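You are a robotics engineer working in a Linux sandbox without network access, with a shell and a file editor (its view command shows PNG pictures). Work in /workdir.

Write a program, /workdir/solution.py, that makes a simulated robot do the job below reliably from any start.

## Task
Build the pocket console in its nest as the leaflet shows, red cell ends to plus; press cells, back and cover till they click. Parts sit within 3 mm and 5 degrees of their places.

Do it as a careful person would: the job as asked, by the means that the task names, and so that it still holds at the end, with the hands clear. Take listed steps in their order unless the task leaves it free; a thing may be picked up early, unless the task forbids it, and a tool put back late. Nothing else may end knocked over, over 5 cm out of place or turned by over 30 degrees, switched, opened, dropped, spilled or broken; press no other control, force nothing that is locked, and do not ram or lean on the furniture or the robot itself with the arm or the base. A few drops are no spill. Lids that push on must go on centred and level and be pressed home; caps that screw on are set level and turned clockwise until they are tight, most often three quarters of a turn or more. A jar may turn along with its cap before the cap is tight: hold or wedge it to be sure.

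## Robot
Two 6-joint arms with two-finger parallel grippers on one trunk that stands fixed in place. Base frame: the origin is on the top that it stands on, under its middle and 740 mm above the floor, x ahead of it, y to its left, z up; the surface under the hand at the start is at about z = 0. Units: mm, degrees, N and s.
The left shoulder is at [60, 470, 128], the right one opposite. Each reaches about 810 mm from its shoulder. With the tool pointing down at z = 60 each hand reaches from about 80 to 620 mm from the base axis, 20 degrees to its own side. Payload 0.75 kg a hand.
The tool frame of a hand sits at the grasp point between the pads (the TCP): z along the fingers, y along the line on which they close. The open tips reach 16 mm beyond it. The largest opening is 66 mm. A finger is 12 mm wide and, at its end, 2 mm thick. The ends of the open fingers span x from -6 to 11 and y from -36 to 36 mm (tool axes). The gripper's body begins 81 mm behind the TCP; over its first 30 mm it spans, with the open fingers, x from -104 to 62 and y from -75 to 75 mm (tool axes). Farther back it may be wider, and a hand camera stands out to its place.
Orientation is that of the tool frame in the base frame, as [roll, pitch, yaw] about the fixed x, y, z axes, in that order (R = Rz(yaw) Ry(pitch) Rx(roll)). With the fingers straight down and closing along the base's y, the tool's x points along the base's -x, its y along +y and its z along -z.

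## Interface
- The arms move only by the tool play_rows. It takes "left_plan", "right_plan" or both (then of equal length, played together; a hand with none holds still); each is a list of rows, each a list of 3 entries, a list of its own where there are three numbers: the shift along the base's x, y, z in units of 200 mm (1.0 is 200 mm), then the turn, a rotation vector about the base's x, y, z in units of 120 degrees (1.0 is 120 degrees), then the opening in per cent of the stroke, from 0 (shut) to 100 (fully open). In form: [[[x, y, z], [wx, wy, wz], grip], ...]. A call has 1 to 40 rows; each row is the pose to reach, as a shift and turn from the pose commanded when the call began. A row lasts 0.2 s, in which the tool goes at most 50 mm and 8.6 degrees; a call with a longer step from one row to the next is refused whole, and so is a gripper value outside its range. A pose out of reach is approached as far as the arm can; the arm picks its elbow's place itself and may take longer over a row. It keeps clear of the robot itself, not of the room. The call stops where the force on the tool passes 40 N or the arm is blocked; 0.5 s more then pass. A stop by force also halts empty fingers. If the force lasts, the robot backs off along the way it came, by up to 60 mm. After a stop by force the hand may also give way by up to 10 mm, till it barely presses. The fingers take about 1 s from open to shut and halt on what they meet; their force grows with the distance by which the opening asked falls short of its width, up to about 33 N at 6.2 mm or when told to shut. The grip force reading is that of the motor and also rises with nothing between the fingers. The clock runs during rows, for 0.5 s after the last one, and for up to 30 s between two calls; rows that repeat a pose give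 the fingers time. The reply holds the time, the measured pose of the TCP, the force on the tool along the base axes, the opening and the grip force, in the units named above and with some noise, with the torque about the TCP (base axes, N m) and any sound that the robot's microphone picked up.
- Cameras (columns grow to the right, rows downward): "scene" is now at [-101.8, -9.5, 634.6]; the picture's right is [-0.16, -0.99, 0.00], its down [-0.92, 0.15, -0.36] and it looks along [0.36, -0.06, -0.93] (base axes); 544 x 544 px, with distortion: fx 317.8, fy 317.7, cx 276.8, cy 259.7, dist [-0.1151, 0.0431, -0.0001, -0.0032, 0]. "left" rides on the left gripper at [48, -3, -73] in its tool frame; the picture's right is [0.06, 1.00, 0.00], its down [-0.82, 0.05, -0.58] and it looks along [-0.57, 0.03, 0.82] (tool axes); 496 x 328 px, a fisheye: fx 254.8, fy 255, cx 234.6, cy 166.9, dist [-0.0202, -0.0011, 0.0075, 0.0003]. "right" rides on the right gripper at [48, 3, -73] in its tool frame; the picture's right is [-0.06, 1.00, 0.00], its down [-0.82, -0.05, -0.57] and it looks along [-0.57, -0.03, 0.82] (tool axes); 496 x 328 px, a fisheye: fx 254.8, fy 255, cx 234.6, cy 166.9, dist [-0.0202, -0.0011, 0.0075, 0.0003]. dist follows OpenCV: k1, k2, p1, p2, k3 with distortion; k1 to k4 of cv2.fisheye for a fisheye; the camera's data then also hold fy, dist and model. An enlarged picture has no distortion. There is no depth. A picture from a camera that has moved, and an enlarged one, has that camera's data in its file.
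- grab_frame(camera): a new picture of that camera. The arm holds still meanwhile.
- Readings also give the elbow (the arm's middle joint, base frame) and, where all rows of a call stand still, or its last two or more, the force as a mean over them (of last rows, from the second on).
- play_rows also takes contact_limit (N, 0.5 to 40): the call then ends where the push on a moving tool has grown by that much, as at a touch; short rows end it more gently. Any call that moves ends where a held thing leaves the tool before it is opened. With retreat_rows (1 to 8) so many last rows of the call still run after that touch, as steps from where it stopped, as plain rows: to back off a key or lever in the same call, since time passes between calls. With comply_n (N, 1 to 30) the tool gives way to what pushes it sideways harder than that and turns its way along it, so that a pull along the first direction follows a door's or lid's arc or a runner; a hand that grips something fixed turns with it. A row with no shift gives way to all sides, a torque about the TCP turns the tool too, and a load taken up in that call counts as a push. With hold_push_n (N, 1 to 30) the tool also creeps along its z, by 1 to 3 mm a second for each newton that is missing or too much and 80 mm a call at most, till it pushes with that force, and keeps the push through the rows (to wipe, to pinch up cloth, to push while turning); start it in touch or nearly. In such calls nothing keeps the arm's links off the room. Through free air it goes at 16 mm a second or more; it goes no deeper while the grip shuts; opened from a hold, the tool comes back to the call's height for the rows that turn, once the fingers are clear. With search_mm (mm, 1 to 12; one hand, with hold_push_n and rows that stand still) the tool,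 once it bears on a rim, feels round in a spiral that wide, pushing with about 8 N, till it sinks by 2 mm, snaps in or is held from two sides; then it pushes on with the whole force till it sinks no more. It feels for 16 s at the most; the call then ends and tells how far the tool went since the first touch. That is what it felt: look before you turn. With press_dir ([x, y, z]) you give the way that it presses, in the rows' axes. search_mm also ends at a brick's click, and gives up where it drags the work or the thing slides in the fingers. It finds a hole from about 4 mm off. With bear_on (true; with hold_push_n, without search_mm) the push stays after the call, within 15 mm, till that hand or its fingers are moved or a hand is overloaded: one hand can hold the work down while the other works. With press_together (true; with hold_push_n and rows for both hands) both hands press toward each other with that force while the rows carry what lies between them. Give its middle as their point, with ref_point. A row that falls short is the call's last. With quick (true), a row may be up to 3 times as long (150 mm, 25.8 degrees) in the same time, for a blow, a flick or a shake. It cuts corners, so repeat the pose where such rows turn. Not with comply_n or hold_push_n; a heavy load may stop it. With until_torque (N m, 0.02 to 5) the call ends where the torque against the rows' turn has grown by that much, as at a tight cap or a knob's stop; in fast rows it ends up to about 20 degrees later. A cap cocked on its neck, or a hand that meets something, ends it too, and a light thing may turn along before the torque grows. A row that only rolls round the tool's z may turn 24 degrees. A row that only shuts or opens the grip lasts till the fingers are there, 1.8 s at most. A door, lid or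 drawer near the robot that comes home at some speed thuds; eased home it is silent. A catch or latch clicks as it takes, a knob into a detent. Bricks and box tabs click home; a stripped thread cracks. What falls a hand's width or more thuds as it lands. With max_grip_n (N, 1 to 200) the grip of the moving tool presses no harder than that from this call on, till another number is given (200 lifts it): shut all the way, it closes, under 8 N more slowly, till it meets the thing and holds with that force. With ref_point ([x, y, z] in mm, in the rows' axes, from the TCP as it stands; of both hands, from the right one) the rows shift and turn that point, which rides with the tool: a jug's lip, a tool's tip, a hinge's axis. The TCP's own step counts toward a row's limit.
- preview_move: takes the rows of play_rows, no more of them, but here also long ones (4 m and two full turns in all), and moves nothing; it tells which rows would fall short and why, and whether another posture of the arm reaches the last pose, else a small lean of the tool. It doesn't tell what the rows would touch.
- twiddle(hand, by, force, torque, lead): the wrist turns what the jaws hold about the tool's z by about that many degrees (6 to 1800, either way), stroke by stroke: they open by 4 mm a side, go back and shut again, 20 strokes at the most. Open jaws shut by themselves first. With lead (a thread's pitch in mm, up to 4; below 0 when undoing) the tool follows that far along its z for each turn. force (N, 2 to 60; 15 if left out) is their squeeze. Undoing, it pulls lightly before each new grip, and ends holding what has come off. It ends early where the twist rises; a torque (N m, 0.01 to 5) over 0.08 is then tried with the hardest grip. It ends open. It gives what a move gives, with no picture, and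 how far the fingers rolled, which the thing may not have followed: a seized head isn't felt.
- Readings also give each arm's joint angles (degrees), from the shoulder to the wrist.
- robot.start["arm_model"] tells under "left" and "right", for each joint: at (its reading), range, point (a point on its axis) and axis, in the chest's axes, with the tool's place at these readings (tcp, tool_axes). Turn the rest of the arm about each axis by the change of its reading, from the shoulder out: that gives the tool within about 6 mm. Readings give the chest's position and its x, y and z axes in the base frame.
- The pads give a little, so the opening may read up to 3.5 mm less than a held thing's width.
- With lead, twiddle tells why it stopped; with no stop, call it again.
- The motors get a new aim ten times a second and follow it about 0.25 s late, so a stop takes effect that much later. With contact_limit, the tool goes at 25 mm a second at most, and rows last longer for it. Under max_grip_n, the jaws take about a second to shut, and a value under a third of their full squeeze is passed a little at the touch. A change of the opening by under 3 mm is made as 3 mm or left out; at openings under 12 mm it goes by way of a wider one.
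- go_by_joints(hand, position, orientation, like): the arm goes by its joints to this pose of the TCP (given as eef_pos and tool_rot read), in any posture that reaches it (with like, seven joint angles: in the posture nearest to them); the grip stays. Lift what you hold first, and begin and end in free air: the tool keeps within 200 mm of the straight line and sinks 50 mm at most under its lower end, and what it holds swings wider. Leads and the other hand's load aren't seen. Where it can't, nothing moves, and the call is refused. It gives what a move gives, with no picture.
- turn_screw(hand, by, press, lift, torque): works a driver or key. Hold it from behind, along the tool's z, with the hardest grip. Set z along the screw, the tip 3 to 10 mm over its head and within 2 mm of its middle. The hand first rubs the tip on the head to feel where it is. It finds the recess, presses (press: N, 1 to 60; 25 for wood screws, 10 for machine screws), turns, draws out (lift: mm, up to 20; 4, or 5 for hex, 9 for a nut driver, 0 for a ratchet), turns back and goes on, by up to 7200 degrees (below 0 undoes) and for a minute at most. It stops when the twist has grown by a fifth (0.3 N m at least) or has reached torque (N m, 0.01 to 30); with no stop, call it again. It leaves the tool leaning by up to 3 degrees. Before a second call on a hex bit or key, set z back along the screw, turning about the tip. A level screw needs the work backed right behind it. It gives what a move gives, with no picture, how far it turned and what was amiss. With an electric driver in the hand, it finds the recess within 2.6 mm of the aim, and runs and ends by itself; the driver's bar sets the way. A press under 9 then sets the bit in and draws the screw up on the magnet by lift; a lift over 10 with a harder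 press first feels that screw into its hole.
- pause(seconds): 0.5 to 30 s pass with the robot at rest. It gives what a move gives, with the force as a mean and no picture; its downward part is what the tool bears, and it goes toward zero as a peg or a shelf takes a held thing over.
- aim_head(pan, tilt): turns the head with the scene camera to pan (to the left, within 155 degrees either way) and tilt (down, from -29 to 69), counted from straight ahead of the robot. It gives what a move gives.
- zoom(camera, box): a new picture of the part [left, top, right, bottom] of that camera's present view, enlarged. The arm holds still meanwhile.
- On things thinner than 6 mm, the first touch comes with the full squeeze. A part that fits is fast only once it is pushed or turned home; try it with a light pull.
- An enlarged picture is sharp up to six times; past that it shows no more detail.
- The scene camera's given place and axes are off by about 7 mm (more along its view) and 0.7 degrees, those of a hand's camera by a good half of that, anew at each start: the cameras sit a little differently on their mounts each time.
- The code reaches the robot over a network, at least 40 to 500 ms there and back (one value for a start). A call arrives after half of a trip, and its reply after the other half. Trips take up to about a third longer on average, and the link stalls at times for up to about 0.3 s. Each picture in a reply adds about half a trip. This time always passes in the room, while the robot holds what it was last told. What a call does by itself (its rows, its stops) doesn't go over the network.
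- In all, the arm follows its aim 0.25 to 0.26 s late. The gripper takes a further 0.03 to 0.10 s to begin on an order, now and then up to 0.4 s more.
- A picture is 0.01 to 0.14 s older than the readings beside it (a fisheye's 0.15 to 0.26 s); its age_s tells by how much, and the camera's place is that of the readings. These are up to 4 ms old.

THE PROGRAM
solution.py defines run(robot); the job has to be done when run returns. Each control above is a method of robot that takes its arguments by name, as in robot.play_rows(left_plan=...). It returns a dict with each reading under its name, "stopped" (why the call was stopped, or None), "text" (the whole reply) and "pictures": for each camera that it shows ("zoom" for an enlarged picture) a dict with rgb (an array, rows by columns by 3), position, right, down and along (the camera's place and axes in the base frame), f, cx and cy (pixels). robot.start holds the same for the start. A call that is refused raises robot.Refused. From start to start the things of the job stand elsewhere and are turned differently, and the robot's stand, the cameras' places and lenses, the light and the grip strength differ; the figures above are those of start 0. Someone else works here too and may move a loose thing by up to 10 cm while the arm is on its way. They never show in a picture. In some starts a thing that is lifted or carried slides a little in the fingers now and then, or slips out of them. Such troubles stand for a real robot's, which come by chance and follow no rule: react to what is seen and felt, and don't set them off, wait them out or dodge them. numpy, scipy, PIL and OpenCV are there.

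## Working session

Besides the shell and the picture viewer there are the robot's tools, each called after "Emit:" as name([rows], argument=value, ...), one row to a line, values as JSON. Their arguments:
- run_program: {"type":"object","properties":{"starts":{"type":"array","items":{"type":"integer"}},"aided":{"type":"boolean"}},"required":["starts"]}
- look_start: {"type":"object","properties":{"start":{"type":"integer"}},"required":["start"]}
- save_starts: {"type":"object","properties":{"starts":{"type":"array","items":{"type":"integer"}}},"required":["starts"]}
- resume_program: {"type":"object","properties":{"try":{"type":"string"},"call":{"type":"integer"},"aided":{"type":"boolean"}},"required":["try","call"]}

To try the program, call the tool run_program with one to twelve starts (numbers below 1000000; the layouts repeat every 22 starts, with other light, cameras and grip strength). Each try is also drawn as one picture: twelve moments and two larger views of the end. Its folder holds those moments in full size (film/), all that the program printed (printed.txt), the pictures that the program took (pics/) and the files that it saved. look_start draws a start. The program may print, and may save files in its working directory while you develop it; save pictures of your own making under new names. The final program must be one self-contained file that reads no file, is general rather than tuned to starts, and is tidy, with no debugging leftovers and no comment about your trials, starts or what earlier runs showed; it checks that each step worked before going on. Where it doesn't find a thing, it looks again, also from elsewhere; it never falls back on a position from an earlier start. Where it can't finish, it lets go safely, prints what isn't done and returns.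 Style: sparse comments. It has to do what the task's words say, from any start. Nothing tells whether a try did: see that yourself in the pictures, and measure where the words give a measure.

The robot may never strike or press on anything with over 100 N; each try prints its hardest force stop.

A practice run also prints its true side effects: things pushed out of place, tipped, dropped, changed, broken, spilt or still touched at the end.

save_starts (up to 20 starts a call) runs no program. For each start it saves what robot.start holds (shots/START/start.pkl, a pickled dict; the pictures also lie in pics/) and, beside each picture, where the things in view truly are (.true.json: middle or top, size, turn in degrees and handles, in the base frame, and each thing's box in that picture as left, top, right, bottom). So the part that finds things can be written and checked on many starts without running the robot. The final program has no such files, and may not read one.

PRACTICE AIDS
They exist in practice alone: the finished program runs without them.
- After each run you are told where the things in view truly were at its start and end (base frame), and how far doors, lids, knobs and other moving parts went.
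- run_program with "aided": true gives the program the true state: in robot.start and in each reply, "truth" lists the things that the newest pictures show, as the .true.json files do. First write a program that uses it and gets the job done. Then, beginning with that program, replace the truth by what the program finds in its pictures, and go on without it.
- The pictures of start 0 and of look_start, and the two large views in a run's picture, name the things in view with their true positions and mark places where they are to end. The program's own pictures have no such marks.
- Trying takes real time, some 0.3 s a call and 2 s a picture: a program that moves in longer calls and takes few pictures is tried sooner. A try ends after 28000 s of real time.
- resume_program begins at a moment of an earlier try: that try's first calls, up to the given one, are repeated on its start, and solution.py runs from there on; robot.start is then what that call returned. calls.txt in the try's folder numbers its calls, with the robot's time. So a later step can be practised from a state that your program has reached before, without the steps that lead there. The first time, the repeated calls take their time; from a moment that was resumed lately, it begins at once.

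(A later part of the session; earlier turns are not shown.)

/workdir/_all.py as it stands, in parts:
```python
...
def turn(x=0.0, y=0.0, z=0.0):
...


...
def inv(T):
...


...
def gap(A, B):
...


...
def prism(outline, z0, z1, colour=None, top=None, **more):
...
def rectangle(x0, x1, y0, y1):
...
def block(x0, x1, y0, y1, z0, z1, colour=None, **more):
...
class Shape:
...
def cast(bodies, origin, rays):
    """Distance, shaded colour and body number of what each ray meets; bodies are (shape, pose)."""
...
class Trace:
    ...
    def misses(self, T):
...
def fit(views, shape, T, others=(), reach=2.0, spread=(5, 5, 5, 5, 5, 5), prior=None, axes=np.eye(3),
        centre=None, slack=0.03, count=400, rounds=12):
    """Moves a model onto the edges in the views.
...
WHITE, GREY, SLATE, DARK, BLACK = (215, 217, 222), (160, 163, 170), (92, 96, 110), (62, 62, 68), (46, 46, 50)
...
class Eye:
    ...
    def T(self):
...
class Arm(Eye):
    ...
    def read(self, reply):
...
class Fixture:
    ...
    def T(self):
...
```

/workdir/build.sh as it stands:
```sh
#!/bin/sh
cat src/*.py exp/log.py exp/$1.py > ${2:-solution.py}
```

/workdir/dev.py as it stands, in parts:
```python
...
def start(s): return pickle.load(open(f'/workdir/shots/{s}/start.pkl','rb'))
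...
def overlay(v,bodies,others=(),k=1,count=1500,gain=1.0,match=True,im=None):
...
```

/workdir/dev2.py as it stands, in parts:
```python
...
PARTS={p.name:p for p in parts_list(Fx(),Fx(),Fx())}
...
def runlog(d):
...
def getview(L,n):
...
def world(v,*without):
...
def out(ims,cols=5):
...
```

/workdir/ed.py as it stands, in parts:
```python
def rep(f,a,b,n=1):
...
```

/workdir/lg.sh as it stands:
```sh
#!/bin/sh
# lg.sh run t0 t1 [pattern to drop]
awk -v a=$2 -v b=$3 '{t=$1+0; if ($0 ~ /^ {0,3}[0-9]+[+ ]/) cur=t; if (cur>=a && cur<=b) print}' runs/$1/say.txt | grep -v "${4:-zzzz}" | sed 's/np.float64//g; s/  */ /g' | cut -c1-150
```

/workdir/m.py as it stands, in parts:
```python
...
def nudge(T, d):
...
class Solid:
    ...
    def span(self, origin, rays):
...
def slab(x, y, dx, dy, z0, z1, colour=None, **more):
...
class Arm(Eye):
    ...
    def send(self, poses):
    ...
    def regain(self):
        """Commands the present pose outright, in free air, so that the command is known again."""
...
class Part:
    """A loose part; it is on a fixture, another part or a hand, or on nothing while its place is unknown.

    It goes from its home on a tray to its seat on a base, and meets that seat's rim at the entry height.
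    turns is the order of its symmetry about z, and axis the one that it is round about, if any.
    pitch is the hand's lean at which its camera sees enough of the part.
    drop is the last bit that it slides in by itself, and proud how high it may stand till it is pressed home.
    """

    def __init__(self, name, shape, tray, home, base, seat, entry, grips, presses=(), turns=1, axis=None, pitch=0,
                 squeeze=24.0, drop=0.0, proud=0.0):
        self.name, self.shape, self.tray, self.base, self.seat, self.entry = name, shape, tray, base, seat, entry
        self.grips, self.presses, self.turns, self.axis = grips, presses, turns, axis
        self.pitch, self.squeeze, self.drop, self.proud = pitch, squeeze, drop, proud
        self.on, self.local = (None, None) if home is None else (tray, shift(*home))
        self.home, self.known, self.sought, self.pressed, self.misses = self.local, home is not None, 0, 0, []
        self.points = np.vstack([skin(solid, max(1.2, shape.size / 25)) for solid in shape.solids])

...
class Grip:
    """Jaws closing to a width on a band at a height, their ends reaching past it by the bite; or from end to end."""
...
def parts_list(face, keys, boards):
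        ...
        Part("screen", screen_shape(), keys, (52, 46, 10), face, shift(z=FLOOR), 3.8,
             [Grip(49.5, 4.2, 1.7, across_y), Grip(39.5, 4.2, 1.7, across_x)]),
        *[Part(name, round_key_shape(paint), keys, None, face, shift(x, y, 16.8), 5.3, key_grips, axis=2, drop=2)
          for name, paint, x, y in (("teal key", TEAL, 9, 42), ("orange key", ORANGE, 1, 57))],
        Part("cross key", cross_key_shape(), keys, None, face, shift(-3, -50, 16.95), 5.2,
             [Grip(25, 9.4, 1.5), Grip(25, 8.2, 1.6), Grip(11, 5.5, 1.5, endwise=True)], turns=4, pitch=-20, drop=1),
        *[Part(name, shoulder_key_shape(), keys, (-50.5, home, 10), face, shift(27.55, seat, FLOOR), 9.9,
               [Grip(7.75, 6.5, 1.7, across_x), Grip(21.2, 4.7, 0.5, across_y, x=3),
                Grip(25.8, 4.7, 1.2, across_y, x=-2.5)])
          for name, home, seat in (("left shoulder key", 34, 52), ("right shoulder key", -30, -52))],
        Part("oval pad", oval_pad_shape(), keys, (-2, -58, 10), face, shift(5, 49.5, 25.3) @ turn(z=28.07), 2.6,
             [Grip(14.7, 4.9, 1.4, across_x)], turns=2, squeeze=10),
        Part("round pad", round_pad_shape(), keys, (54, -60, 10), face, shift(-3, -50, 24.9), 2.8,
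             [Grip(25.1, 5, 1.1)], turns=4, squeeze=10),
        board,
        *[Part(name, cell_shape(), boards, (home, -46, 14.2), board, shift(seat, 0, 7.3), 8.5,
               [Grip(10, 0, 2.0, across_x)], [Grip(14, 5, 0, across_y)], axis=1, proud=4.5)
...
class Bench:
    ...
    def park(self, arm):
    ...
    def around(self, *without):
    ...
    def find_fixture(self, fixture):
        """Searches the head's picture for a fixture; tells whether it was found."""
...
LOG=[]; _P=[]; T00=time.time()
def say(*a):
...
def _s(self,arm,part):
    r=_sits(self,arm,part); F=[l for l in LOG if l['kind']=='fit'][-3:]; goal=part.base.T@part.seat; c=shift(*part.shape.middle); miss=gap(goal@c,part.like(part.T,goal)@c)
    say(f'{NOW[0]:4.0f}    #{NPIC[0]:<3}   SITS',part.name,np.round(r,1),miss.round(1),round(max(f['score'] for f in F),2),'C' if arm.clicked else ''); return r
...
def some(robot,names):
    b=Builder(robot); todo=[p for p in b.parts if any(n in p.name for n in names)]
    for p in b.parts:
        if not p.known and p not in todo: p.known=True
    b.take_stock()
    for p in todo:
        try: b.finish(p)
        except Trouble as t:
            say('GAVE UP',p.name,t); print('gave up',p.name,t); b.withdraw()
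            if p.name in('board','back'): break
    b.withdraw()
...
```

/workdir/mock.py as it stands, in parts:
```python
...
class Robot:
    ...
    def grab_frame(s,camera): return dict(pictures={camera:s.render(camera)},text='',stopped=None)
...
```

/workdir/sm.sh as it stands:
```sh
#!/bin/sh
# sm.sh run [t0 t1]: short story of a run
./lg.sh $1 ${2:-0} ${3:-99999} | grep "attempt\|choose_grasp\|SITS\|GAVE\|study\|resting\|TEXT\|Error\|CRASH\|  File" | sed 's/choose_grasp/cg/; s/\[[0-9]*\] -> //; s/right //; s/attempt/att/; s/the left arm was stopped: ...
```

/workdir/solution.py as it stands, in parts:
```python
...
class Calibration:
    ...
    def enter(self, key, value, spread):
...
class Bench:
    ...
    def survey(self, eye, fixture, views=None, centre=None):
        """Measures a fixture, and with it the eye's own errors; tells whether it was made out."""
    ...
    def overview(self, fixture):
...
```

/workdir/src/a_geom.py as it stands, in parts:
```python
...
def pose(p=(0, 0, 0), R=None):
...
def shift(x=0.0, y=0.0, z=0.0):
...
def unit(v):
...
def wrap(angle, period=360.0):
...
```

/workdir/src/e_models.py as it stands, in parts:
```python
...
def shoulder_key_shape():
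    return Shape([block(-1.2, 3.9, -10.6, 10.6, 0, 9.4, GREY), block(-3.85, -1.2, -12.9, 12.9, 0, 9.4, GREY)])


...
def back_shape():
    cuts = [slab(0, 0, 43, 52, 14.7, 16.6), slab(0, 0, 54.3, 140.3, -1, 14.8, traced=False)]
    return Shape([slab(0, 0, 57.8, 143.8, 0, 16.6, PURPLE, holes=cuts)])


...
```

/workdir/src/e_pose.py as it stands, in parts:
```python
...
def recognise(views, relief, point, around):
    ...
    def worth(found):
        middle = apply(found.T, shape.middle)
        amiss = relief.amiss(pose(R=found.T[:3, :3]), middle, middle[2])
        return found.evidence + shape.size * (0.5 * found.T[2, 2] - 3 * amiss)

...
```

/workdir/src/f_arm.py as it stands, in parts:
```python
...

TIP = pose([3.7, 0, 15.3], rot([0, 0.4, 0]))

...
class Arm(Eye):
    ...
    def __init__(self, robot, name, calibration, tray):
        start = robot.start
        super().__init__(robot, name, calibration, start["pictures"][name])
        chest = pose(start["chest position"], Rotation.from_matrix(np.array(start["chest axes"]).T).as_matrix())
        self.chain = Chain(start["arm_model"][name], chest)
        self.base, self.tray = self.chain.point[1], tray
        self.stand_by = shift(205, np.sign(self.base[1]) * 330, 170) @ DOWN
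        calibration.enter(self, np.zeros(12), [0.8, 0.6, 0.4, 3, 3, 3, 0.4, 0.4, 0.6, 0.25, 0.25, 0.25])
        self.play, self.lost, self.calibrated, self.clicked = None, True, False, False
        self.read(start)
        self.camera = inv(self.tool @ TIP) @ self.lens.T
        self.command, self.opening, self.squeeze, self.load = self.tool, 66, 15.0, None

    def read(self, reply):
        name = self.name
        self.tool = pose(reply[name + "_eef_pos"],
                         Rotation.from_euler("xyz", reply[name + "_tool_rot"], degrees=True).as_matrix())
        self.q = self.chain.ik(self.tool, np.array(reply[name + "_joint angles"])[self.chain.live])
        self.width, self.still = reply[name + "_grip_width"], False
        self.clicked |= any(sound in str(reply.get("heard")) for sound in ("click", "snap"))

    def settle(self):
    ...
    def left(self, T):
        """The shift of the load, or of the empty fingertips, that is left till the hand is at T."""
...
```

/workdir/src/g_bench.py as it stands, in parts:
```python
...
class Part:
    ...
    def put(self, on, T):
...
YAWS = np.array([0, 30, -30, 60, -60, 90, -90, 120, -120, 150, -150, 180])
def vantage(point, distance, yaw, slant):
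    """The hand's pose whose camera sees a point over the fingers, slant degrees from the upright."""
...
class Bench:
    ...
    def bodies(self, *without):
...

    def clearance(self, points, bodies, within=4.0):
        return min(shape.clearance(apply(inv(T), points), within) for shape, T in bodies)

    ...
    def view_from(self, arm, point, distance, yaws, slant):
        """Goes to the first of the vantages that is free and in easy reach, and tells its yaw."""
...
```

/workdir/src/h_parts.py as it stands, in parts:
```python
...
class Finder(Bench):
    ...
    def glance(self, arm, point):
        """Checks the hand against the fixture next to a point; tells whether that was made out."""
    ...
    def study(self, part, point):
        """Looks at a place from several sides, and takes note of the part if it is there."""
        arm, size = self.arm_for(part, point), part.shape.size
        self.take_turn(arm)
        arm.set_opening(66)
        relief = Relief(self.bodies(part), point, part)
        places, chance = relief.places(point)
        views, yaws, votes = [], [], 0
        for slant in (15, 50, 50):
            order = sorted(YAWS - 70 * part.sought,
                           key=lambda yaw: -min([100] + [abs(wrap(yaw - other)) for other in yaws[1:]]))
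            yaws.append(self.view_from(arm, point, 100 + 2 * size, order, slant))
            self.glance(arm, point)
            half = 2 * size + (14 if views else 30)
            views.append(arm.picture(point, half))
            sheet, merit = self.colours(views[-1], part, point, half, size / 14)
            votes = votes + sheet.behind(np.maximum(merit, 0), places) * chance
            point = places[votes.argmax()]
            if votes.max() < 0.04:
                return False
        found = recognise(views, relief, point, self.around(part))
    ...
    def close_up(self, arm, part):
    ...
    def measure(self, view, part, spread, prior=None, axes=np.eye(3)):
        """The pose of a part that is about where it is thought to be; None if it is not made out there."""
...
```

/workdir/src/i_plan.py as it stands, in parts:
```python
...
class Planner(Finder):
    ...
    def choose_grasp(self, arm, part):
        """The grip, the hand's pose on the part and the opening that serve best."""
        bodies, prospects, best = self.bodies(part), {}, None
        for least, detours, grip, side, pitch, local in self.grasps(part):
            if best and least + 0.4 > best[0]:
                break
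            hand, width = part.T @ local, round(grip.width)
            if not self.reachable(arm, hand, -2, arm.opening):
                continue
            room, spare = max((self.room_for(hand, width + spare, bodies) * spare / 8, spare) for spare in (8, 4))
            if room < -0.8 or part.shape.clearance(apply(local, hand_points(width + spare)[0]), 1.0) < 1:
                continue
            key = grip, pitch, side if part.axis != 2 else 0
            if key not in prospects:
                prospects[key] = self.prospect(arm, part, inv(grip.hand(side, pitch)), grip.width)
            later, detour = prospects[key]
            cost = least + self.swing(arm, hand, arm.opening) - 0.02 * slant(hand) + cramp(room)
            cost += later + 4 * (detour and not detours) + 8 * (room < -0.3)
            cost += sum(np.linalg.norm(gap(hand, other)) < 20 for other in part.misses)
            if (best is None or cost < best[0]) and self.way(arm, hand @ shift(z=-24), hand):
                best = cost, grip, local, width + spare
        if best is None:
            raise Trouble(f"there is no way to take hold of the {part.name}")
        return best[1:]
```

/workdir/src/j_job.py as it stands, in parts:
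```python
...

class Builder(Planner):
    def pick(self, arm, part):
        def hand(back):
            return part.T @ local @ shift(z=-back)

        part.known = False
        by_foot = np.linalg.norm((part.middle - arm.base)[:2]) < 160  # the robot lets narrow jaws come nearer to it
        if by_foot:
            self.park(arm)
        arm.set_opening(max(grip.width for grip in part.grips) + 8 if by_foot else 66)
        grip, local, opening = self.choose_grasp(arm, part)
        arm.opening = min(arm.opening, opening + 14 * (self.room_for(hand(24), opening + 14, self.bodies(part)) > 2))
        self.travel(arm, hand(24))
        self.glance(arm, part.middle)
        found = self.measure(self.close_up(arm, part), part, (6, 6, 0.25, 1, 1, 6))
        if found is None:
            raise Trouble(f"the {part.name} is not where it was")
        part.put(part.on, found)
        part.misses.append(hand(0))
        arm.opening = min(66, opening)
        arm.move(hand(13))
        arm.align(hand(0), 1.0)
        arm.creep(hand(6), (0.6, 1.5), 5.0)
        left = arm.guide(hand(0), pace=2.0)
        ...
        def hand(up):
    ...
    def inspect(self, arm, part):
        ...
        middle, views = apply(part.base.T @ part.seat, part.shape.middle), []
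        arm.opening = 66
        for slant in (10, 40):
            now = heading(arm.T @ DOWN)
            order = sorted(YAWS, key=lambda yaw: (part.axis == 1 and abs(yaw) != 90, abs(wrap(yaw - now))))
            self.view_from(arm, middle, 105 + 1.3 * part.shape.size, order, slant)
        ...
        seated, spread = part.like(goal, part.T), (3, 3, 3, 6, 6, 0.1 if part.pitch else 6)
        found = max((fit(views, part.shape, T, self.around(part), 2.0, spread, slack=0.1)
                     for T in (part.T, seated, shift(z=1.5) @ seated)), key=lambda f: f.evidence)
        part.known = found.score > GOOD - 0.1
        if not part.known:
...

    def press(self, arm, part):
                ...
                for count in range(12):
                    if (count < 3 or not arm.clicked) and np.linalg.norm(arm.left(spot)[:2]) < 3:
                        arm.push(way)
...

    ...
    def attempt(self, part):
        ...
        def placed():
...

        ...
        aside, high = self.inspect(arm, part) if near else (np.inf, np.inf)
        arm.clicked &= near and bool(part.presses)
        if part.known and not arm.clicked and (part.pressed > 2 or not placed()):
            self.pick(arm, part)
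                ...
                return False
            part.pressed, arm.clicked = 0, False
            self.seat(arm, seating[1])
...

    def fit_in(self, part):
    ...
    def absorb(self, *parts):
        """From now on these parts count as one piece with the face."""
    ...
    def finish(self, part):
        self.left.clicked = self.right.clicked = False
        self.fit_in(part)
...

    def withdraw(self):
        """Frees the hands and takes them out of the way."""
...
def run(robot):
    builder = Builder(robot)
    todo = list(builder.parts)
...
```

```bash
cd /workdir && cat > e.py <<'EOF'
from ed import *
rep('e_pose.py','found.evidence + shape.size * (0.5','found.evidence + min(shape.size, 23) * (0.5')
# sounds
rep('f_arm.py','''TIP = pose(''','''class Listener:
    """The robot, with a count of the catches heard to take, less those heard to spring open."""

    def __init__(self, robot):
        self.robot, self.start, self.Refused, self.clicks = robot, robot.start, robot.Refused, 0

    def __getattr__(self, control):
        def call(**arguments):
            reply = getattr(self.robot, control)(**arguments)
            heard = str(reply.get("heard"))
            self.clicks += heard.count("snap") + heard.count("click") - heard.count("pop")
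            return reply

        return call


TIP = pose(''')
rep('f_arm.py','self.play, self.lost, self.calibrated, self.clicked = None, True, False, False','self.play, self.lost, self.calibrated = None, True, False')
rep('f_arm.py','''        self.clicked |= any(sound in str(reply.get("heard")) for sound in ("click", "snap"))
''','')
rep('j_job.py','''class Builder(Planner):
''','''class Builder(Planner):
    @property
    def clicked(self):
        return self.robot.clicks > 0

''')
rep('j_job.py','''        arm.clicked &= near and bool(part.presses)
''','''        if not (near and part.presses):
            self.robot.clicks = 0
''')
rep('j_job.py','part.pressed, arm.clicked = 0, False','part.pressed = self.robot.clicks = 0')
rep('j_job.py','self.left.clicked = self.right.clicked = False','self.robot.clicks = 0')
rep('j_job.py','arm.clicked','self.clicked',0)
rep('j_job.py','builder = Builder(robot)','builder = Builder(Listener(robot))')
# a miss counts from the approach on
rep('j_job.py','''        self.glance(arm, part.middle)
        found = self.measure(self.close_up(arm, part), part, (6, 6, 0.25, 1, 1, 6))
''','''        self.glance(arm, part.middle)
        part.misses.append(hand(0))
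        found = self.measure(self.close_up(arm, part), part, (6, 6, 0.25, 1, 1, 6))
''')
rep('j_job.py','''        part.put(part.on, found)
        part.misses.append(hand(0))
''','''        part.put(part.on, found)
''')
# line of sight
rep('g_bench.py','''    def clearance(self, points, bodies, within=4.0):''','''    def hidden(self, point, part, arm, hand):
        """Whether something other than the part stands between a point and the camera of a hand so placed."""
        eye = (hand @ arm.camera)[:3, 3]
        return cast(self.bodies(part), eye, unit([point - eye]))[0][0] < np.linalg.norm(point - eye) - 15

    def clearance(self, points, bodies, within=4.0):''')
rep('h_parts.py','''            order = sorted(YAWS - 70 * part.sought,
                           key=lambda yaw: -min([100] + [abs(wrap(yaw - other)) for other in yaws[1:]]))
            yaws.append(self.view_from(arm, point, 100 + 2 * size, order, slant))
''','''            order = sorted(YAWS - 70 * part.sought, key=lambda yaw: (
                self.hidden(point, part, arm, vantage(point, distance, yaw, slant)),
                -min([100] + [abs(wrap(yaw - other)) for other in yaws[1:]])))
            yaws.append(self.view_from(arm, point, distance, order, slant))
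''')
rep('h_parts.py','views, yaws, votes = [], [], 0','views, yaws, votes, distance = [], [], 0, 100 + 2 * size')
rep('i_plan.py','''            cost += sum(np.linalg''','''            cost += 3 * self.hidden(part.middle, part, arm, hand @ shift(z=-24))
            cost += sum(np.linalg''')
# review before the board
rep('j_job.py','''        self.robot.clicks = 0
        self.fit_in(part)
''','''        if part.name == "board":  # what lies loose under it may have been jolted since
            for loose in self.parts[:self.parts.index(part)]:
                if "shoulder" in loose.name or "pad" in loose.name:
                    self.fit_in(loose)
        self.robot.clicks = 0
        self.fit_in(part)
''')
EOF
python e.py; grep -n "clicked\|clicks" src/*.py exp/log.py exp/e1.py | cut -c1-170; sed -n '/^def unit/,/^def wrap/p' src/a_geom.py
```

```text
src/f_arm.py:17:        self.robot, self.start, self.Refused, self.clicks = robot, robot.start, robot.Refused, 0
src/f_arm.py:23:            self.clicks += heard.count("snap") + heard.count("click") - heard.count("pop")
src/j_job.py:10:    def clicked(self):
src/j_job.py:11:        return self.robot.clicks > 0
src/j_job.py:166:        """Presses on a part with the fingertips, harder till it clicks, a little toward its low end and its seat."""
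src/j_job.py:180:                    if (count < 3 or not self.clicked) and np.linalg.norm(arm.left(spot)[:2]) < 3:
src/j_job.py:183:            if self.clicked:
src/j_job.py:214:            self.robot.clicks = 0
src/j_job.py:215:        if part.known and not self.clicked and (part.pressed > 2 or not placed()):
src/j_job.py:221:            part.pressed = self.robot.clicks = 0
src/j_job.py:226:        if part.known and (high > FLUSH - 0.3 if self.clicked else placed()):
src/j_job.py:229:        return self.clicked and max(aside, high) < 3.3 + (part.pressed > 1)
src/j_job.py:277:        self.robot.clicks = 0
exp/log.py:82:    say(f'{NOW[0]:4.0f}    #{NPIC[0]:<3}   SITS',part.name,np.round(r,1),miss.round(1),round(max(f['score'] for f in F),2),'C' if arm.clicked else ''); retu
exp/log.py:86:    T=self.T; _push(self,way); say('     push',gap(T,self.T),'z',self.T[2,3],'f',np.array(self.reply[self.name+'_ft_force']),self.clicked)
exp/e1.py:29:    def _mp(self,way): _pp(self,way); self.clicked=True
def unit(v):
    v = np.asarray(v, float)
    return v / np.maximum(np.linalg.norm(v, axis=-1, keepdims=True), 1e-12)


def wrap(angle, period=360.0):
```

```bash
cd /workdir && cat > t28.py <<'EOF'
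exec(open('dev2.py').read())
from collections import defaultdict
R=defaultdict(list)
for d in sorted(glob.glob('runs/032_start*')+glob.glob('runs/028_start*'))[int(sys.argv[1])::2]:
    L=runlog(d); seen={}
    for l in L['log']:
        if l['kind']=='fit' and len(l['views'])==2 and 'shoulder' in l['name']: seen[l['name'],tuple(l['views'])]=1
    for name,ns in seen:
        p=PARTS[name]; views=[getview(L,n) for n in ns]; F=views[-1].world['face']; seated=F@p.seat; c=shift(*p.shape.middle)
        ar=lambda v: world(v,name)
        def go(T): return fit(views,p.shape,T,ar,2.0,(3,3,3,6,6,6),slack=0.1)
        old=max(map(go,(seated,shift(z=1.5)@seated)),key=lambda f:f.evidence)
        new=max([old]+[go(shift(z=1.5)@seated@c@turn(y=a)@inv(c)) for a in (-25,-10,10,25)],key=lambda f:f.evidence)
        def v(f): m=gap(seated@c,f.T@c); return f'{f.score:.2f} {np.linalg.norm(m[:2]):.1f} z{m[2]:.1f} a{m[4]:.1f}'
        yaw=np.degrees(np.arctan2(*views[1].T[1::-1,2]))
        if gap(old.T,new.T)[4]**2>1 or abs(gap(seated,new.T)[4])>4: print(d[5:],name[:4],'yaw',round(yaw),'|',v(old),'|',v(new))
        R[name].append((round(yaw),round(new.score,2),round(gap(seated,new.T)[4],1)))
for k,v in R.items(): print(k,[tuple(float(x) for x in e) for e in v])
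EOF
(OMP_NUM_THREADS=1 python t28.py 0 > /tmp/a0 &  OMP_NUM_THREADS=1 python t28.py 1 > /tmp/a1; wait); cat /tmp/a0 /tmp/a1
```

```text
Traceback (most recent call last):
  File "/workdir/t28.py", line 5, in <module>
    L=runlog(d); seen={}
  File "<string>", line 21, in runlog
FileNotFoundError: [Errno 2] No such file or directory: 'runs/028_start20/log.pkl'
Traceback (most recent call last):
  File "/workdir/t28.py", line 5, in <module>
    L=runlog(d); seen={}
  File "<string>", line 21, in runlog
FileNotFoundError: [Errno 2] No such file or directory: 'runs/028_start21/log.pkl'
```

```bash
cd /workdir && sed -i "s#glob.glob('runs/032_start\*')+glob.glob('runs/028_start\*')#[f[:-8] for f in glob.glob('runs/03[0-2]_start*/log.pkl')+glob.glob('runs/027_start*/log.pkl')]#" t28.py; (OMP_NUM_THREADS=1 python t28.py 0 > /tmp/a0 &  OMP_NUM_THREADS=1 python t28.py 1 > /tmp/a1; wait); cat /tmp/a0 /tmp/a1
```

```text
027_start66 left yaw 87 | 0.72 0.1 z0.4 a-5.8 | 0.74 0.1 z0.4 a-5.8
left shoulder key [(87.0, 0.72, -2.9), (87.0, 0.73, -2.6), (87.0, 0.73, -3.8), (87.0, 0.72, -3.5), (88.0, 0.7, -4.0), (87.0, 0.74, -5.8), (87.0, 0.76, -2.3), (87.0, 0.7, -3.7), (88.0, 0.74, -3.2), (87.0, 0.71, -2.1), (88.0, 0.77, -3.8), (87.0, 0.75, -3.2)]
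right shoulder key [(87.0, 0.74, -3.0), (86.0, 0.73, -3.7), (87.0, 0.8, -2.6), (87.0, 0.77, -3.9), (88.0, 0.75, -2.2), (87.0, 0.8, 0.0), (87.0, 0.76, -1.5), (87.0, 0.74, -3.7), (87.0, 0.78, -3.4), (87.0, 0.77, -1.7), (87.0, 0.86, -1.0), (87.0, 0.73, -2.6)]
027_start63 left yaw 87 | 0.70 0.0 z0.2 a-1.7 | 0.70 0.2 z0.1 a0.4
032_start102 left yaw 87 | 0.73 0.5 z0.1 a-0.5 | 0.75 0.4 z0.2 a-2.3
032_start88 righ yaw 87 | 0.81 0.1 z-0.1 a-0.6 | 0.80 0.3 z-0.1 a-4.0
left shoulder key [(88.0, 0.71, -1.4), (88.0, 0.71, -3.5), (87.0, 0.78, -2.0), (87.0, 0.71, -0.7), (87.0, 0.7, 0.4), (87.0, 0.78, -0.5), (87.0, 0.75, -2.3), (87.0, 0.74, -2.9), (87.0, 0.72, -0.3), (87.0, 0.71, -0.8), (87.0, 0.77, -1.4), (87.0, 0.74, -2.5)]
right shoulder key [(87.0, 0.76, -2.1), (88.0, 0.75, -1.4), (87.0, 0.75, -2.8), (87.0, 0.74, -3.4), (87.0, 0.74, -1.6), (87.0, 0.86, -1.0), (87.0, 0.77, -3.1), (87.0, 0.76, -2.5), (87.0, 0.77, 1.3), (87.0, 0.8, -4.0), (87.0, 0.83, -1.5), (87.0, 0.78, -3.5)]
```

```bash
cd /workdir && cat > t29.py <<'EOF'
exec(open('dev2.py').read())
S=[]
for d in sorted(glob.glob('runs/032_start*/log.pkl'))[:10]:
    L=runlog(d[:-8]); seen={}
    for l in L['log']:
        if l['kind']=='fit' and len(l['views'])==2 and 'shoulder' in l['name']: seen[l['name'],tuple(l['views'])]=1
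    for name,ns in seen: S.append((name,[getview(L,n) for n in ns]))
def key(x1,xf,x0,y,yf,h,ch): 
    return Shape([prism(rectangle(xf,x1,-y,y),0,h,GREY,top=rectangle(xf,x1-ch,-y,y)),block(x0,xf,-yf,yf,0,h,GREY)])
def q(P):
    sh=key(*P); r=[]
    for name,views in S:
        seated=views[-1].world['face']@PARTS[name].seat; f=fit(views,sh,seated,lambda v: world(v,name),1.5,(3,3,3,6,6,6),slack=0.1); r.append([f.score,f.evidence,*gap(seated,f.T)[[0,2,4]]])
    r=np.array(r); return r.mean(0),r.std(0)
P=np.array([3.9,-1.2,-3.85,10.6,12.9,9.4,0]); b=q(P); print(P,*b)
for rnd in range(2):
  for k in range(7):
    for s in (-.2,.2):
        while True:
            Q=P.copy(); Q[k]+=s/(1+rnd); r=q(Q)
            if r[0][1]>b[0][1]+0.1: P,b=Q,r
            else: break
    print(k,P,*b,flush=True)
name,views=S[0]; seated=views[-1].world['face']@PARTS[name].seat; f=fit(views,key(*P),seated,lambda v: world(v,name),1.5,(3,3,3,6,6,6),slack=0.1)
out([overlay(v,[(key(*P),f.T)],world(v,name),k=1.2,count=300) for v in views],2)
EOF
timeout 550 python t29.py
```

```text
[ 3.9  -1.2  -3.85 10.6  12.9   9.4   0.  ] [ 0.74 31.57 -0.01  0.13 -1.64] [0.04 5.57 0.31 0.27 1.06]
0 [ 3.9  -1.2  -3.85 10.6  12.9   9.4   0.  ] [ 0.74 31.57 -0.01  0.13 -1.64] [0.04 5.57 0.31 0.27 1.06]
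1 [ 3.9  -1.   -3.85 10.6  12.9   9.4   0.  ] [ 0.78 36.71 -0.04  0.09 -1.49] [0.03 5.02 0.17 0.28 1.24]
2 [ 3.9  -1.   -3.85 10.6  12.9   9.4   0.  ] [ 0.78 36.71 -0.04  0.09 -1.49] [0.03 5.02 0.17 0.28 1.24]
3 [ 3.9  -1.   -3.85 10.6  12.9   9.4   0.  ] [ 0.78 36.71 -0.04  0.09 -1.49] [0.03 5.02 0.17 0.28 1.24]
4 [ 3.9  -1.   -3.85 10.6  12.9   9.4   0.  ] [ 0.78 36.71 -0.04  0.09 -1.49] [0.03 5.02 0.17 0.28 1.24]
5 [ 3.9  -1.   -3.85 10.6  12.9   9.4   0.  ] [ 0.78 36.71 -0.04  0.09 -1.49] [0.03 5.02 0.17 0.28 1.24]
6 [ 3.9  -1.   -3.85 10.6  12.9   9.4   0.  ] [ 0.78 36.71 -0.04  0.09 -1.49] [0.03 5.02 0.17 0.28 1.24]
0 [ 3.9  -1.   -3.85 10.6  12.9   9.4   0.  ] [ 0.78 36.71 -0.04  0.09 -1.49] [0.03 5.02 0.17 0.28 1.24]
1 [ 3.9  -0.9  -3.85 10.6  12.9   9.4   0.  ] [ 0.79 37.19 -0.14  0.04 -0.94] [0.03 5.9  0.19 0.26 1.32]
2 [ 3.9  -0.9  -3.85 10.6  12.9   9.4   0.  ] [ 0.79 37.19 -0.14  0.04 -0.94] [0.03 5.9  0.19 0.26 1.32]
3 [ 3.9  -0.9  -3.85 10.6  12.9   9.4   0.  ] [ 0.79 37.19 -0.14  0.04 -0.94] [0.03 5.9  0.19 0.26 1.32]
4 [ 3.9  -0.9  -3.85 10.6  12.9   9.4   0.  ] [ 0.79 37.19 -0.14  0.04 -0.94] [0.03 5.9  0.19 0.26 1.32]
5 [ 3.9  -0.9  -3.85 10.6  12.9   9.4   0.  ] [ 0.79 37.19 -0.14  0.04 -0.94] [0.03 5.9  0.19 0.26 1.32]
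6 [ 3.9  -0.9  -3.85 10.6  12.9   9.4   0.  ] [ 0.79 37.19 -0.14  0.04 -0.94] [0.03 5.9  0.19 0.26 1.32]
```

View /workdir/v/a.png

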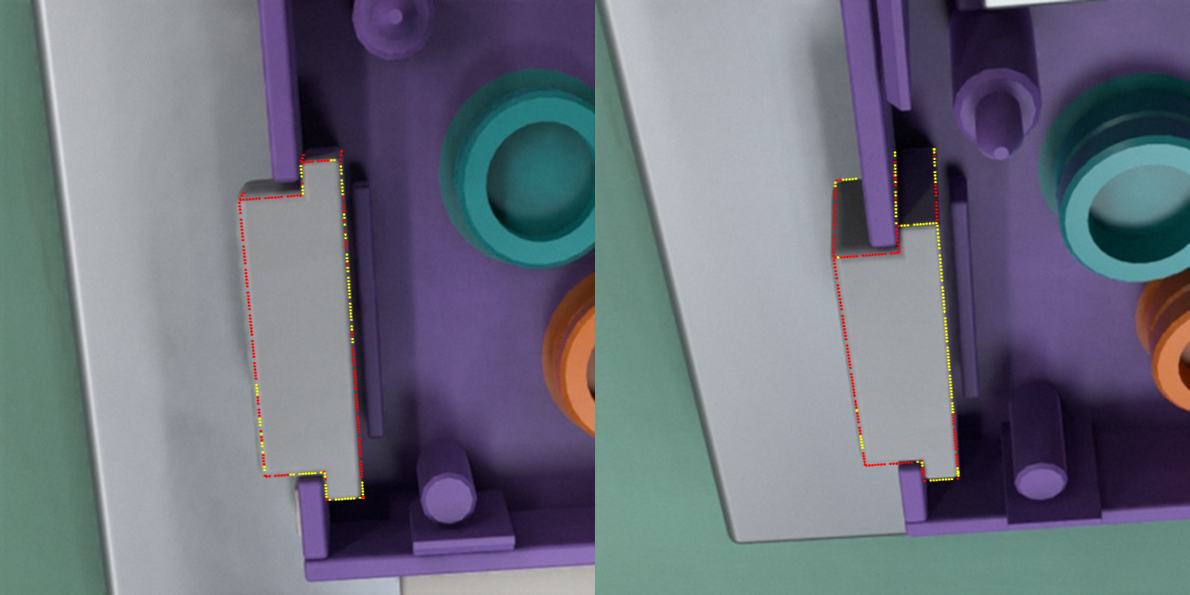

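```bash
cd /workdir && cat > e.py <<'EOF'
from ed import *
rep('e_models.py','block(-1.2, 3.9, -10.6, 10.6, 0, 9.4, GREY), block(-3.85, -1.2,','block(-0.95, 3.9, -10.6, 10.6, 0, 9.4, GREY), block(-3.85, -0.95,')
rep('e_models.py','slab(0, 0, 54.3, 140.3, -1, 14.8, traced=False)]','slab(0, 0, 54.3, 140.3, -1, 14.8)]')
rep('g_bench.py','''may stand till it is pressed home.
''','''may stand till it is pressed home.
    A shaky part can topple in its seat as long as the board is not over it.
''')
rep('g_bench.py','drop=0.0, proud=0.0):','drop=0.0, proud=0.0, shaky=False):')
rep('g_bench.py','self.pitch, self.squeeze, self.drop, self.proud = pitch, squeeze, drop, proud','self.pitch, self.squeeze, self.drop, self.proud, self.shaky = pitch, squeeze, drop, proud, shaky')
rep('g_bench.py','Grip(25.8, 4.7, 1.2, across_y, x=-2.5)])','Grip(25.8, 4.7, 1.2, across_y, x=-2.5)], shaky=True)')
span('j_job.py','        if part.name == "board":  # what','        self.robot.clicks = 0\n        self.fit_in(part)','''        if part.name == "board":
            for other in self.parts:
                if other.shaky:
                    self.fit_in(other)
''')
rep('j_job.py','''        arm.opening = 66
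        for slant in (10, 40):''','''        arm.opening, lengthwise = 66, part.axis == 1 or part.shaky
        for slant in (10, 40):''')
rep('j_job.py','(part.axis == 1 and abs(yaw) != 90,','(lengthwise and abs(yaw) != 90,')
rep('j_job.py','''        found = max((fit(views, part.shape, T, self.around(part), 2.0, spread, slack=0.1)
                     for T in (part.T, seated, shift(z=1.5) @ seated)), key=lambda f: f.evidence)
''','''        tilts = (0, -25, -10, 10, 25) if part.shaky else (0,)
        guesses = [part.T, seated] + [nudge(seated @ centre, np.r_[0, 0, 1.5, 0, a, 0]) @ inv(centre) for a in tilts]
        found = max((fit(views, part.shape, T, self.around(part), 2.0, spread, slack=0.1) for T in guesses),
                    key=lambda f: f.evidence)
''')
EOF
python e.py
python - <<'EOF'
import re
p='/workdir/exp/log.py'; s=open(p).read()
s=s.replace("'C' if arm.clicked else ''","'C'*self.robot.clicks").replace(",self.clicked)",",BENCH[0].robot.clicks)")
s=s.replace("F=[l for l in LOG if l['kind']=='fit'][-3:]","F=[l for l in LOG if l['kind']=='fit'][-7 if part.shaky else -3:]")
s+='''
_ga=Listener.__getattr__
def _g(self,control):
    f=_ga(self,control)
    def c(**k):
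        r=f(**k)
        if r.get('heard'): say('     HEARD',control,r['heard'],self.clicks)
        return r
    return c
Listener.__getattr__=_g
'''
open(p,'w').write(s)
p='/workdir/exp/e1.py'; s=open(p).read()
s=s.replace("b=Builder(robot);","b=Builder(Listener(robot));").replace("self.clicked=True","self.robot.clicks=1")
open(p,'w').write(s)
EOF
cat > exp/e21.py <<'EOF'
# continue an earlier try: the first DONE parts are taken to be in their seats
DONE=int(open('/workdir/done.txt').read())
def _run(robot):
    b=Builder(Listener(robot)); done,todo=b.parts[:DONE],b.parts[DONE:]
    for arm in (b.left,b.right):
        arm.send([shift(z=40)@arm.command]); arm.regain()
    for p in done:
        p.put(p.base,np.eye(4)) if False else None
        p.on,p.local,p.known=p.base,p.seat,True
    b.park(b.left); b.park(b.right)
    for fx in (b.face,b.keys,b.boards): say('found',fx.name,b.find_fixture(fx))
    N={p.name:p for p in done}
    if 'near cell' in N: b.absorb(N['board'],N['far cell'],N['near cell'])
    if 'back' in N:
        b.absorb(N['back']); c=todo[0]; c.put(b.face,shift(165,70,10)); c.known=False
    for p in todo[:5 if DONE>9 else 1]: b.finish(p)
    b.withdraw()
EOF
./build.sh e1 m.py; OMP_NUM_THREADS=1 timeout 500 python mock.py 3 m.py 2>&1 | tail -8; sed -n '1385,1412p' runs/033_start184/calls.txt | tr '\n' ';'; grep -n "aim_head\|go_by" runs/033_start184/calls.txt | awk '$1+0>1200' | head -5; tail -1 runs/033_start184/calls.txt
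```

```text
  mock: t=2083 overlap -4.4 at [170. -30.  51.] cover [17]
  mock: t=2084 overlap -2.0 at [169. -30.  54.] cover []
  mock: t=2084 overlap -1.6 at [170. -30.  55.] cover []
  mock: t=2429 overlap -5.0 at [168. -29.  51.] cover [17]
  mock: t=2429 overlap -4.8 at [169. -28.  51.] cover [17]
gave up cover the cover does not go into its seat
sim 2520 real 489
left shoulder key [-1.5 -0.   1.7  0.  -0.  -0.4]; right shoulder key [-0.3 -1.6  2.   0.   0.   0.7]; board [0. 0. 0. 0. 0. 0.]; far cell [0. 0. 0. 0. 0. 0.]; near cell [ 0.1  3.1  7.   0.   0.  90. ]; back [-1.3  0.1  0.9  0.   0.  -0.1]; 1385 1938.8 s grab_frame;1386 1939.6 s zoom;1387 1940.3 s preview_move;1388 1947.2 s play_rows;1389 1948.3 s play_rows;1390 1948.7 s grab_frame;1391 1949.3 s zoom;1392 1953.6 s preview_move;1393 1954.1 s preview_move;1394 1954.7 s preview_move;1395 1961.0 s play_rows;1396 1963.7 s play_rows;1397 1964.8 s play_rows;1398 1965.8 s play_rows;1399 1966.2 s grab_frame;1400 1967.0 s zoom;1401 1969.1 s play_rows;1402 1970.4 s play_rows;1403 1971.7 s play_rows;1404 1973.0 s play_rows;1405 1974.3 s play_rows;1406 1975.6 s play_rows;1407 1976.8 s play_rows;1408 1978.1 s play_rows;1409 1979.4 s play_rows;1410 1980.7 s play_rows;1411 1982.0 s play_rows;1412 1983.3 s play_rows;1304:1304 1803.6 s go_by_joints
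1370:1370 1915.7 s go_by_joints
1418:1418 1994.0 s go_by_joints
1639:1639 2391.0 s go_by_joints
1751:1751 2590.2 s go_by_joints
2205 3383.9 s play_rows
```

```bash
cd /workdir && cat > exp/e21.py <<'EOF'
# continue an earlier try: the first DONE parts are taken to be in their seats
def _run(robot):
    class R:
        def __getattr__(s,k): return getattr(robot,k)
    r=R(); r.start=dict(robot.start); r.start['pictures']={c:robot.grab_frame(camera=c)['pictures'][c] for c in ('scene','left','right')}
    b=Builder(Listener(r)); done,todo=b.parts[:DONE],b.parts[DONE:]
    for arm in (b.left,b.right):
        arm.send([shift(z=40)@arm.command]); arm.regain()
    for p in done: p.on,p.local,p.known=p.base,p.seat,True
    b.calibration.enter(b.face,[170,FACEY,0,0],[3,3,.7,1]); b.fixtures.append(b.face)
    N={p.name:p for p in done}
    if 'near cell' in N: b.absorb(N['board'],N['far cell'],N['near cell'])
    if 'back' in N:
        b.absorb(N['back']); c=todo[0]; c.put(b.face,shift(150,90,10)); c.known=False
    b.park(b.left); b.park(b.right)
    say('face',b.survey(b.head,b.face,[b.overview(b.face)]))
    for fx in (b.keys,b.boards): say('found',fx.name,b.find_fixture(fx))
    for p in todo[:1]: b.finish(p)
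    b.withdraw()
EOF
./build.sh e21; echo "DONE,FACEY=13,-30" >> solution.py; python -c "import solution"
```

```text
(no output)
```

Emit:
resume_program(try="033_start184", call=1304)

```text
start 184: the program ran to its end; ended at 3041 s after 895 calls; force stops 10, the hardest at 42 N; side effects: none; picture: runs/041_start184/film.png
truly, at the start (base frame, mm): screen module middle [190.0, -220.0, 14.0], turned -91.0 degrees; small speaker middle [125.0, -177.0, 12.0], turned -76.0 degrees; cross keycap middle [121.0, -273.0, 10.0], turned -162.0 degrees; round orange keycap middle [87.0, -180.0, 10.0], turned 112.0 degrees; round teal keycap middle [61.0, -305.0, 10.0], turned -154.0 degrees; shoulder keycap middle [88.0, -230.0, 15.0], turned -91.0 degrees; shoulder keycap middle [87.0, -294.0, 15.0], turned -91.0 degrees; round contact pad middle [191.0, -326.0, 13.0], turned -91.0 degrees; oval contact pad middle [135.0, -323.0, 13.0], turned -91.0 degrees; console main board middle [137.0, 198.0, 20.0], turned -85.0 degrees; small cell middle [83.0, 147.0, 14.0], turned -85.0 degrees; small cell middle [51.0, 143.0, 14.0], turned -85.0 degrees; console back middle [210.0, 205.0, 12.0], turned -85.0 degrees; battery cover middle [59.0, 237.0, 15.0], turned -85.0 degrees; pocket console leaflet middle [417.0, -77.0, 133.0], turned -81.0 degrees; console face middle [170.0, -30.0, 29.0], turned -90.0 degrees
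truly, at the end (base frame, mm): console back middle [170.0, -30.0, 40.0], turned -90.0 degrees; battery cover middle [170.0, -30.0, 52.0], turned 90.0 degrees; console face middle [170.0, -30.0, 29.0], turned -90.0 degrees; assembly nest middle [170.0, -30.0, 13.0], turned -90.0 degrees; key tray middle [138.0, -265.0, 15.0], turned -91.0 degrees; board tray middle [135.0, 200.0, 15.0], turned -84.0 degrees; pocket console leaflet middle [417.0, -77.0, 133.0], turned -81.0 degrees; orange t-shirt middle [299.0, -530.0, 30.0], its own corners (two of the hem, then the upper outer ends) [[221.0, -509.0, 2.0], [288.0, -559.0, 5.0], [286.0, -615.0, 1.0], [243.0, -441.0, 1.0]], the middle of its top edge [396.0, -555.0, 9.0], 18% lying open
truly, parts that move: brown mailer right inner wall turns from 90 (shut) to 0 (open) degrees: 0 at the start, 0 to 0 on the way, 0 at the end
CRASH
```

```bash
cd /workdir && cat src/*.py > solution.py; ./sm.sh 041_start184 0 99999 150 | head -60; tail -5 runs/041_start184/say.txt | cut -c1-200
```

```text
1820+66 #18 study cover [148.72 89.56 13.79] False
1927+28 #32 study cover [144.92 61.57 9.93] True
1954+0 #32 resting left cover <150.8 238.8 31.7 l85>
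1954+0 #32 resting left cover <155.1 246.1 31.7 l85>
1954+0 #32 resting left cover <150.8 238.8 32.3 l92>
1954+0 #32 resting left cover <155.1 246.1 32.3 l92>
1954+0 #32 resting left cover <150.8 238.8 32.9 l100>
1954+0 #32 resting left cover <155.1 246.1 32.9 l100>
1954+0 #32 resting left cover <156.8 243.0 28.2 l106>
1954+0 #32 cg left cover (grip46.4/5.7 <-0.0 -0.9 6.6 l45> 54)
2011+0 #36 resting left cover <155.2 246.1 31.7 l84>
1820+228#37 att cover False
2048+25 #43 study cover [154.49 233.57 42.1 ] True
2072+0 #43 resting left cover <150.6 238.3 32.9 l100>
2072+0 #43 resting left cover <151.3 235.9 32.9 l100>
2072+0 #43 resting left cover <151.3 235.9 32.9 l100>
2072+0 #43 resting left cover <150.5 238.3 27.5 l92>
2072+0 #43 resting left cover <156.7 242.5 28.0 l98>
2072+0 #43 resting left cover <150.5 238.3 27.5 l92>
2072+0 #43 resting left cover <150.6 238.3 28.1 l100>
2072+0 #43 resting left cover <156.6 242.5 28.3 l106>
2072+0 #43 resting left cover <150.6 238.3 28.1 l100>
2072+0 #43 resting left cover <156.6 242.5 28.3 l106>
2072+0 #43 resting left cover <154.9 245.6 31.7 l85>
2072+0 #43 resting left cover <150.5 238.3 32.4 l92>
2072+0 #43 resting left cover <154.9 245.6 32.4 l92>
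2072+0 #43 resting left cover <154.9 245.6 32.4 l92>
2072+0 #43 resting left cover <156.7 242.5 27.4 l91>
2072+0 #43 cg left cover (grip56.2/5.7 <-2.8 0.0 5.2 l38> 64)
2048+90 #45 att cover !! the fingers did not get round the cover
2151+25 #54 study cover [144.97 203.03 8.92] True
2176+0 #54 cg left cover (grip46.4/5.7 <0.0 0.0 4.4 l180> 54)
2272 #66 SITS cover [0.2 0.6] [ 0.1 -0.2 0.6 0. -0. -0.3] 0.94 
2312 #70 SITS cover [1.6 0.4] [ 0.2 -1.6 0.4 -0.6 0.2 -0.1] 0.93 
2151+162#70 att cover False
2330 #74 SITS cover [1.5 0.6] [ 0.1 -1.5 0.6 -0.7 0.1 -0.1] 0.93 
2366 #78 SITS cover [1.1 0.5] [ 0.1 -1.1 0.5 0.1 0.1 -0.1] 0.93 
2312+54 #78 att cover False
2378 #82 SITS cover [0.9 0.6] [ 0.1 -0.9 0.6 0.1 -0. -0.1] 0.93 
2416 #86 SITS cover [0.8 0.6] [ 0.1 -0.8 0.6 0.1 0.2 -0.2] 0.94 
2366+50 #86 att cover False
2428 #90 SITS cover [0.7 0.7] [-0. -0.7 0.7 0.2 0.2 -0.2] 0.93 
2428+0 #90 cg left cover (grip46.4/5.7 <0.0 0.0 4.4 l180> 54)
2506 #102 SITS cover [0.2 0.7] [-0.1 -0.2 0.7 0.1 0.3 -0.2] 0.94 
2548 #106 SITS cover [0.8 0.3] [ 0.3 -0.8 0.3 -0.7 0.2 -0.1] 0.93 
2416+132#106 att cover False
2560 #110 SITS cover [0.8 0.7] [ 0.3 -0.7 0.7 0.1 0.3 -0.1] 0.95 
2600 #114 SITS cover [0.8 0.2] [ 0.5 -0.7 0.2 -0.6 0.2 -0. ] 0.94 
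2548+52 #114 att cover False
2612 #118 SITS cover [0.8 0.5] [ 0.4 -0.7 0.5 0.1 0.2 0. ] 0.95 
2649 #122 SITS cover [0.7 0.4] [ 0.5 -0.5 0.4 0.2 0. -0. ] 0.94 
2600+50 #122 att cover False
2661 #126 SITS cover [0.5 0.3] [ 0.4 -0.4 0.3 -0.5 0.3 -0. ] 0.93 
2661+0 #126 cg left cover (grip46.4/5.7 <0.0 0.0 4.4 l180> 54)
2756 #138 SITS cover [0.7 0.4] [ 0.5 -0.5 0.4 -0.6 0.2 0. ] 0.92 
2801 #142 SITS cover [2. 0.3] [ 1.3 -1.6 0.3 -0.6 0.2 0.1] 0.93 
2649+151#142 att cover False
2813 #146 SITS cover [2.1 0.5] [ 1.3 -1.6 0.5 -0.6 0.3 0.1] 0.93 
2854 #150 SITS cover [2.1 0.8] [-0. -2.1 0.8 0. 0.3 -0.1] 0.88 
2801+53 #150 att cover False
    r=f(self,*a,**k); return r
  File "solution.py", line 2126, in fit_in
    raise Trouble(reason)
<run_path>.Trouble: the fingers did not get round the cover
```

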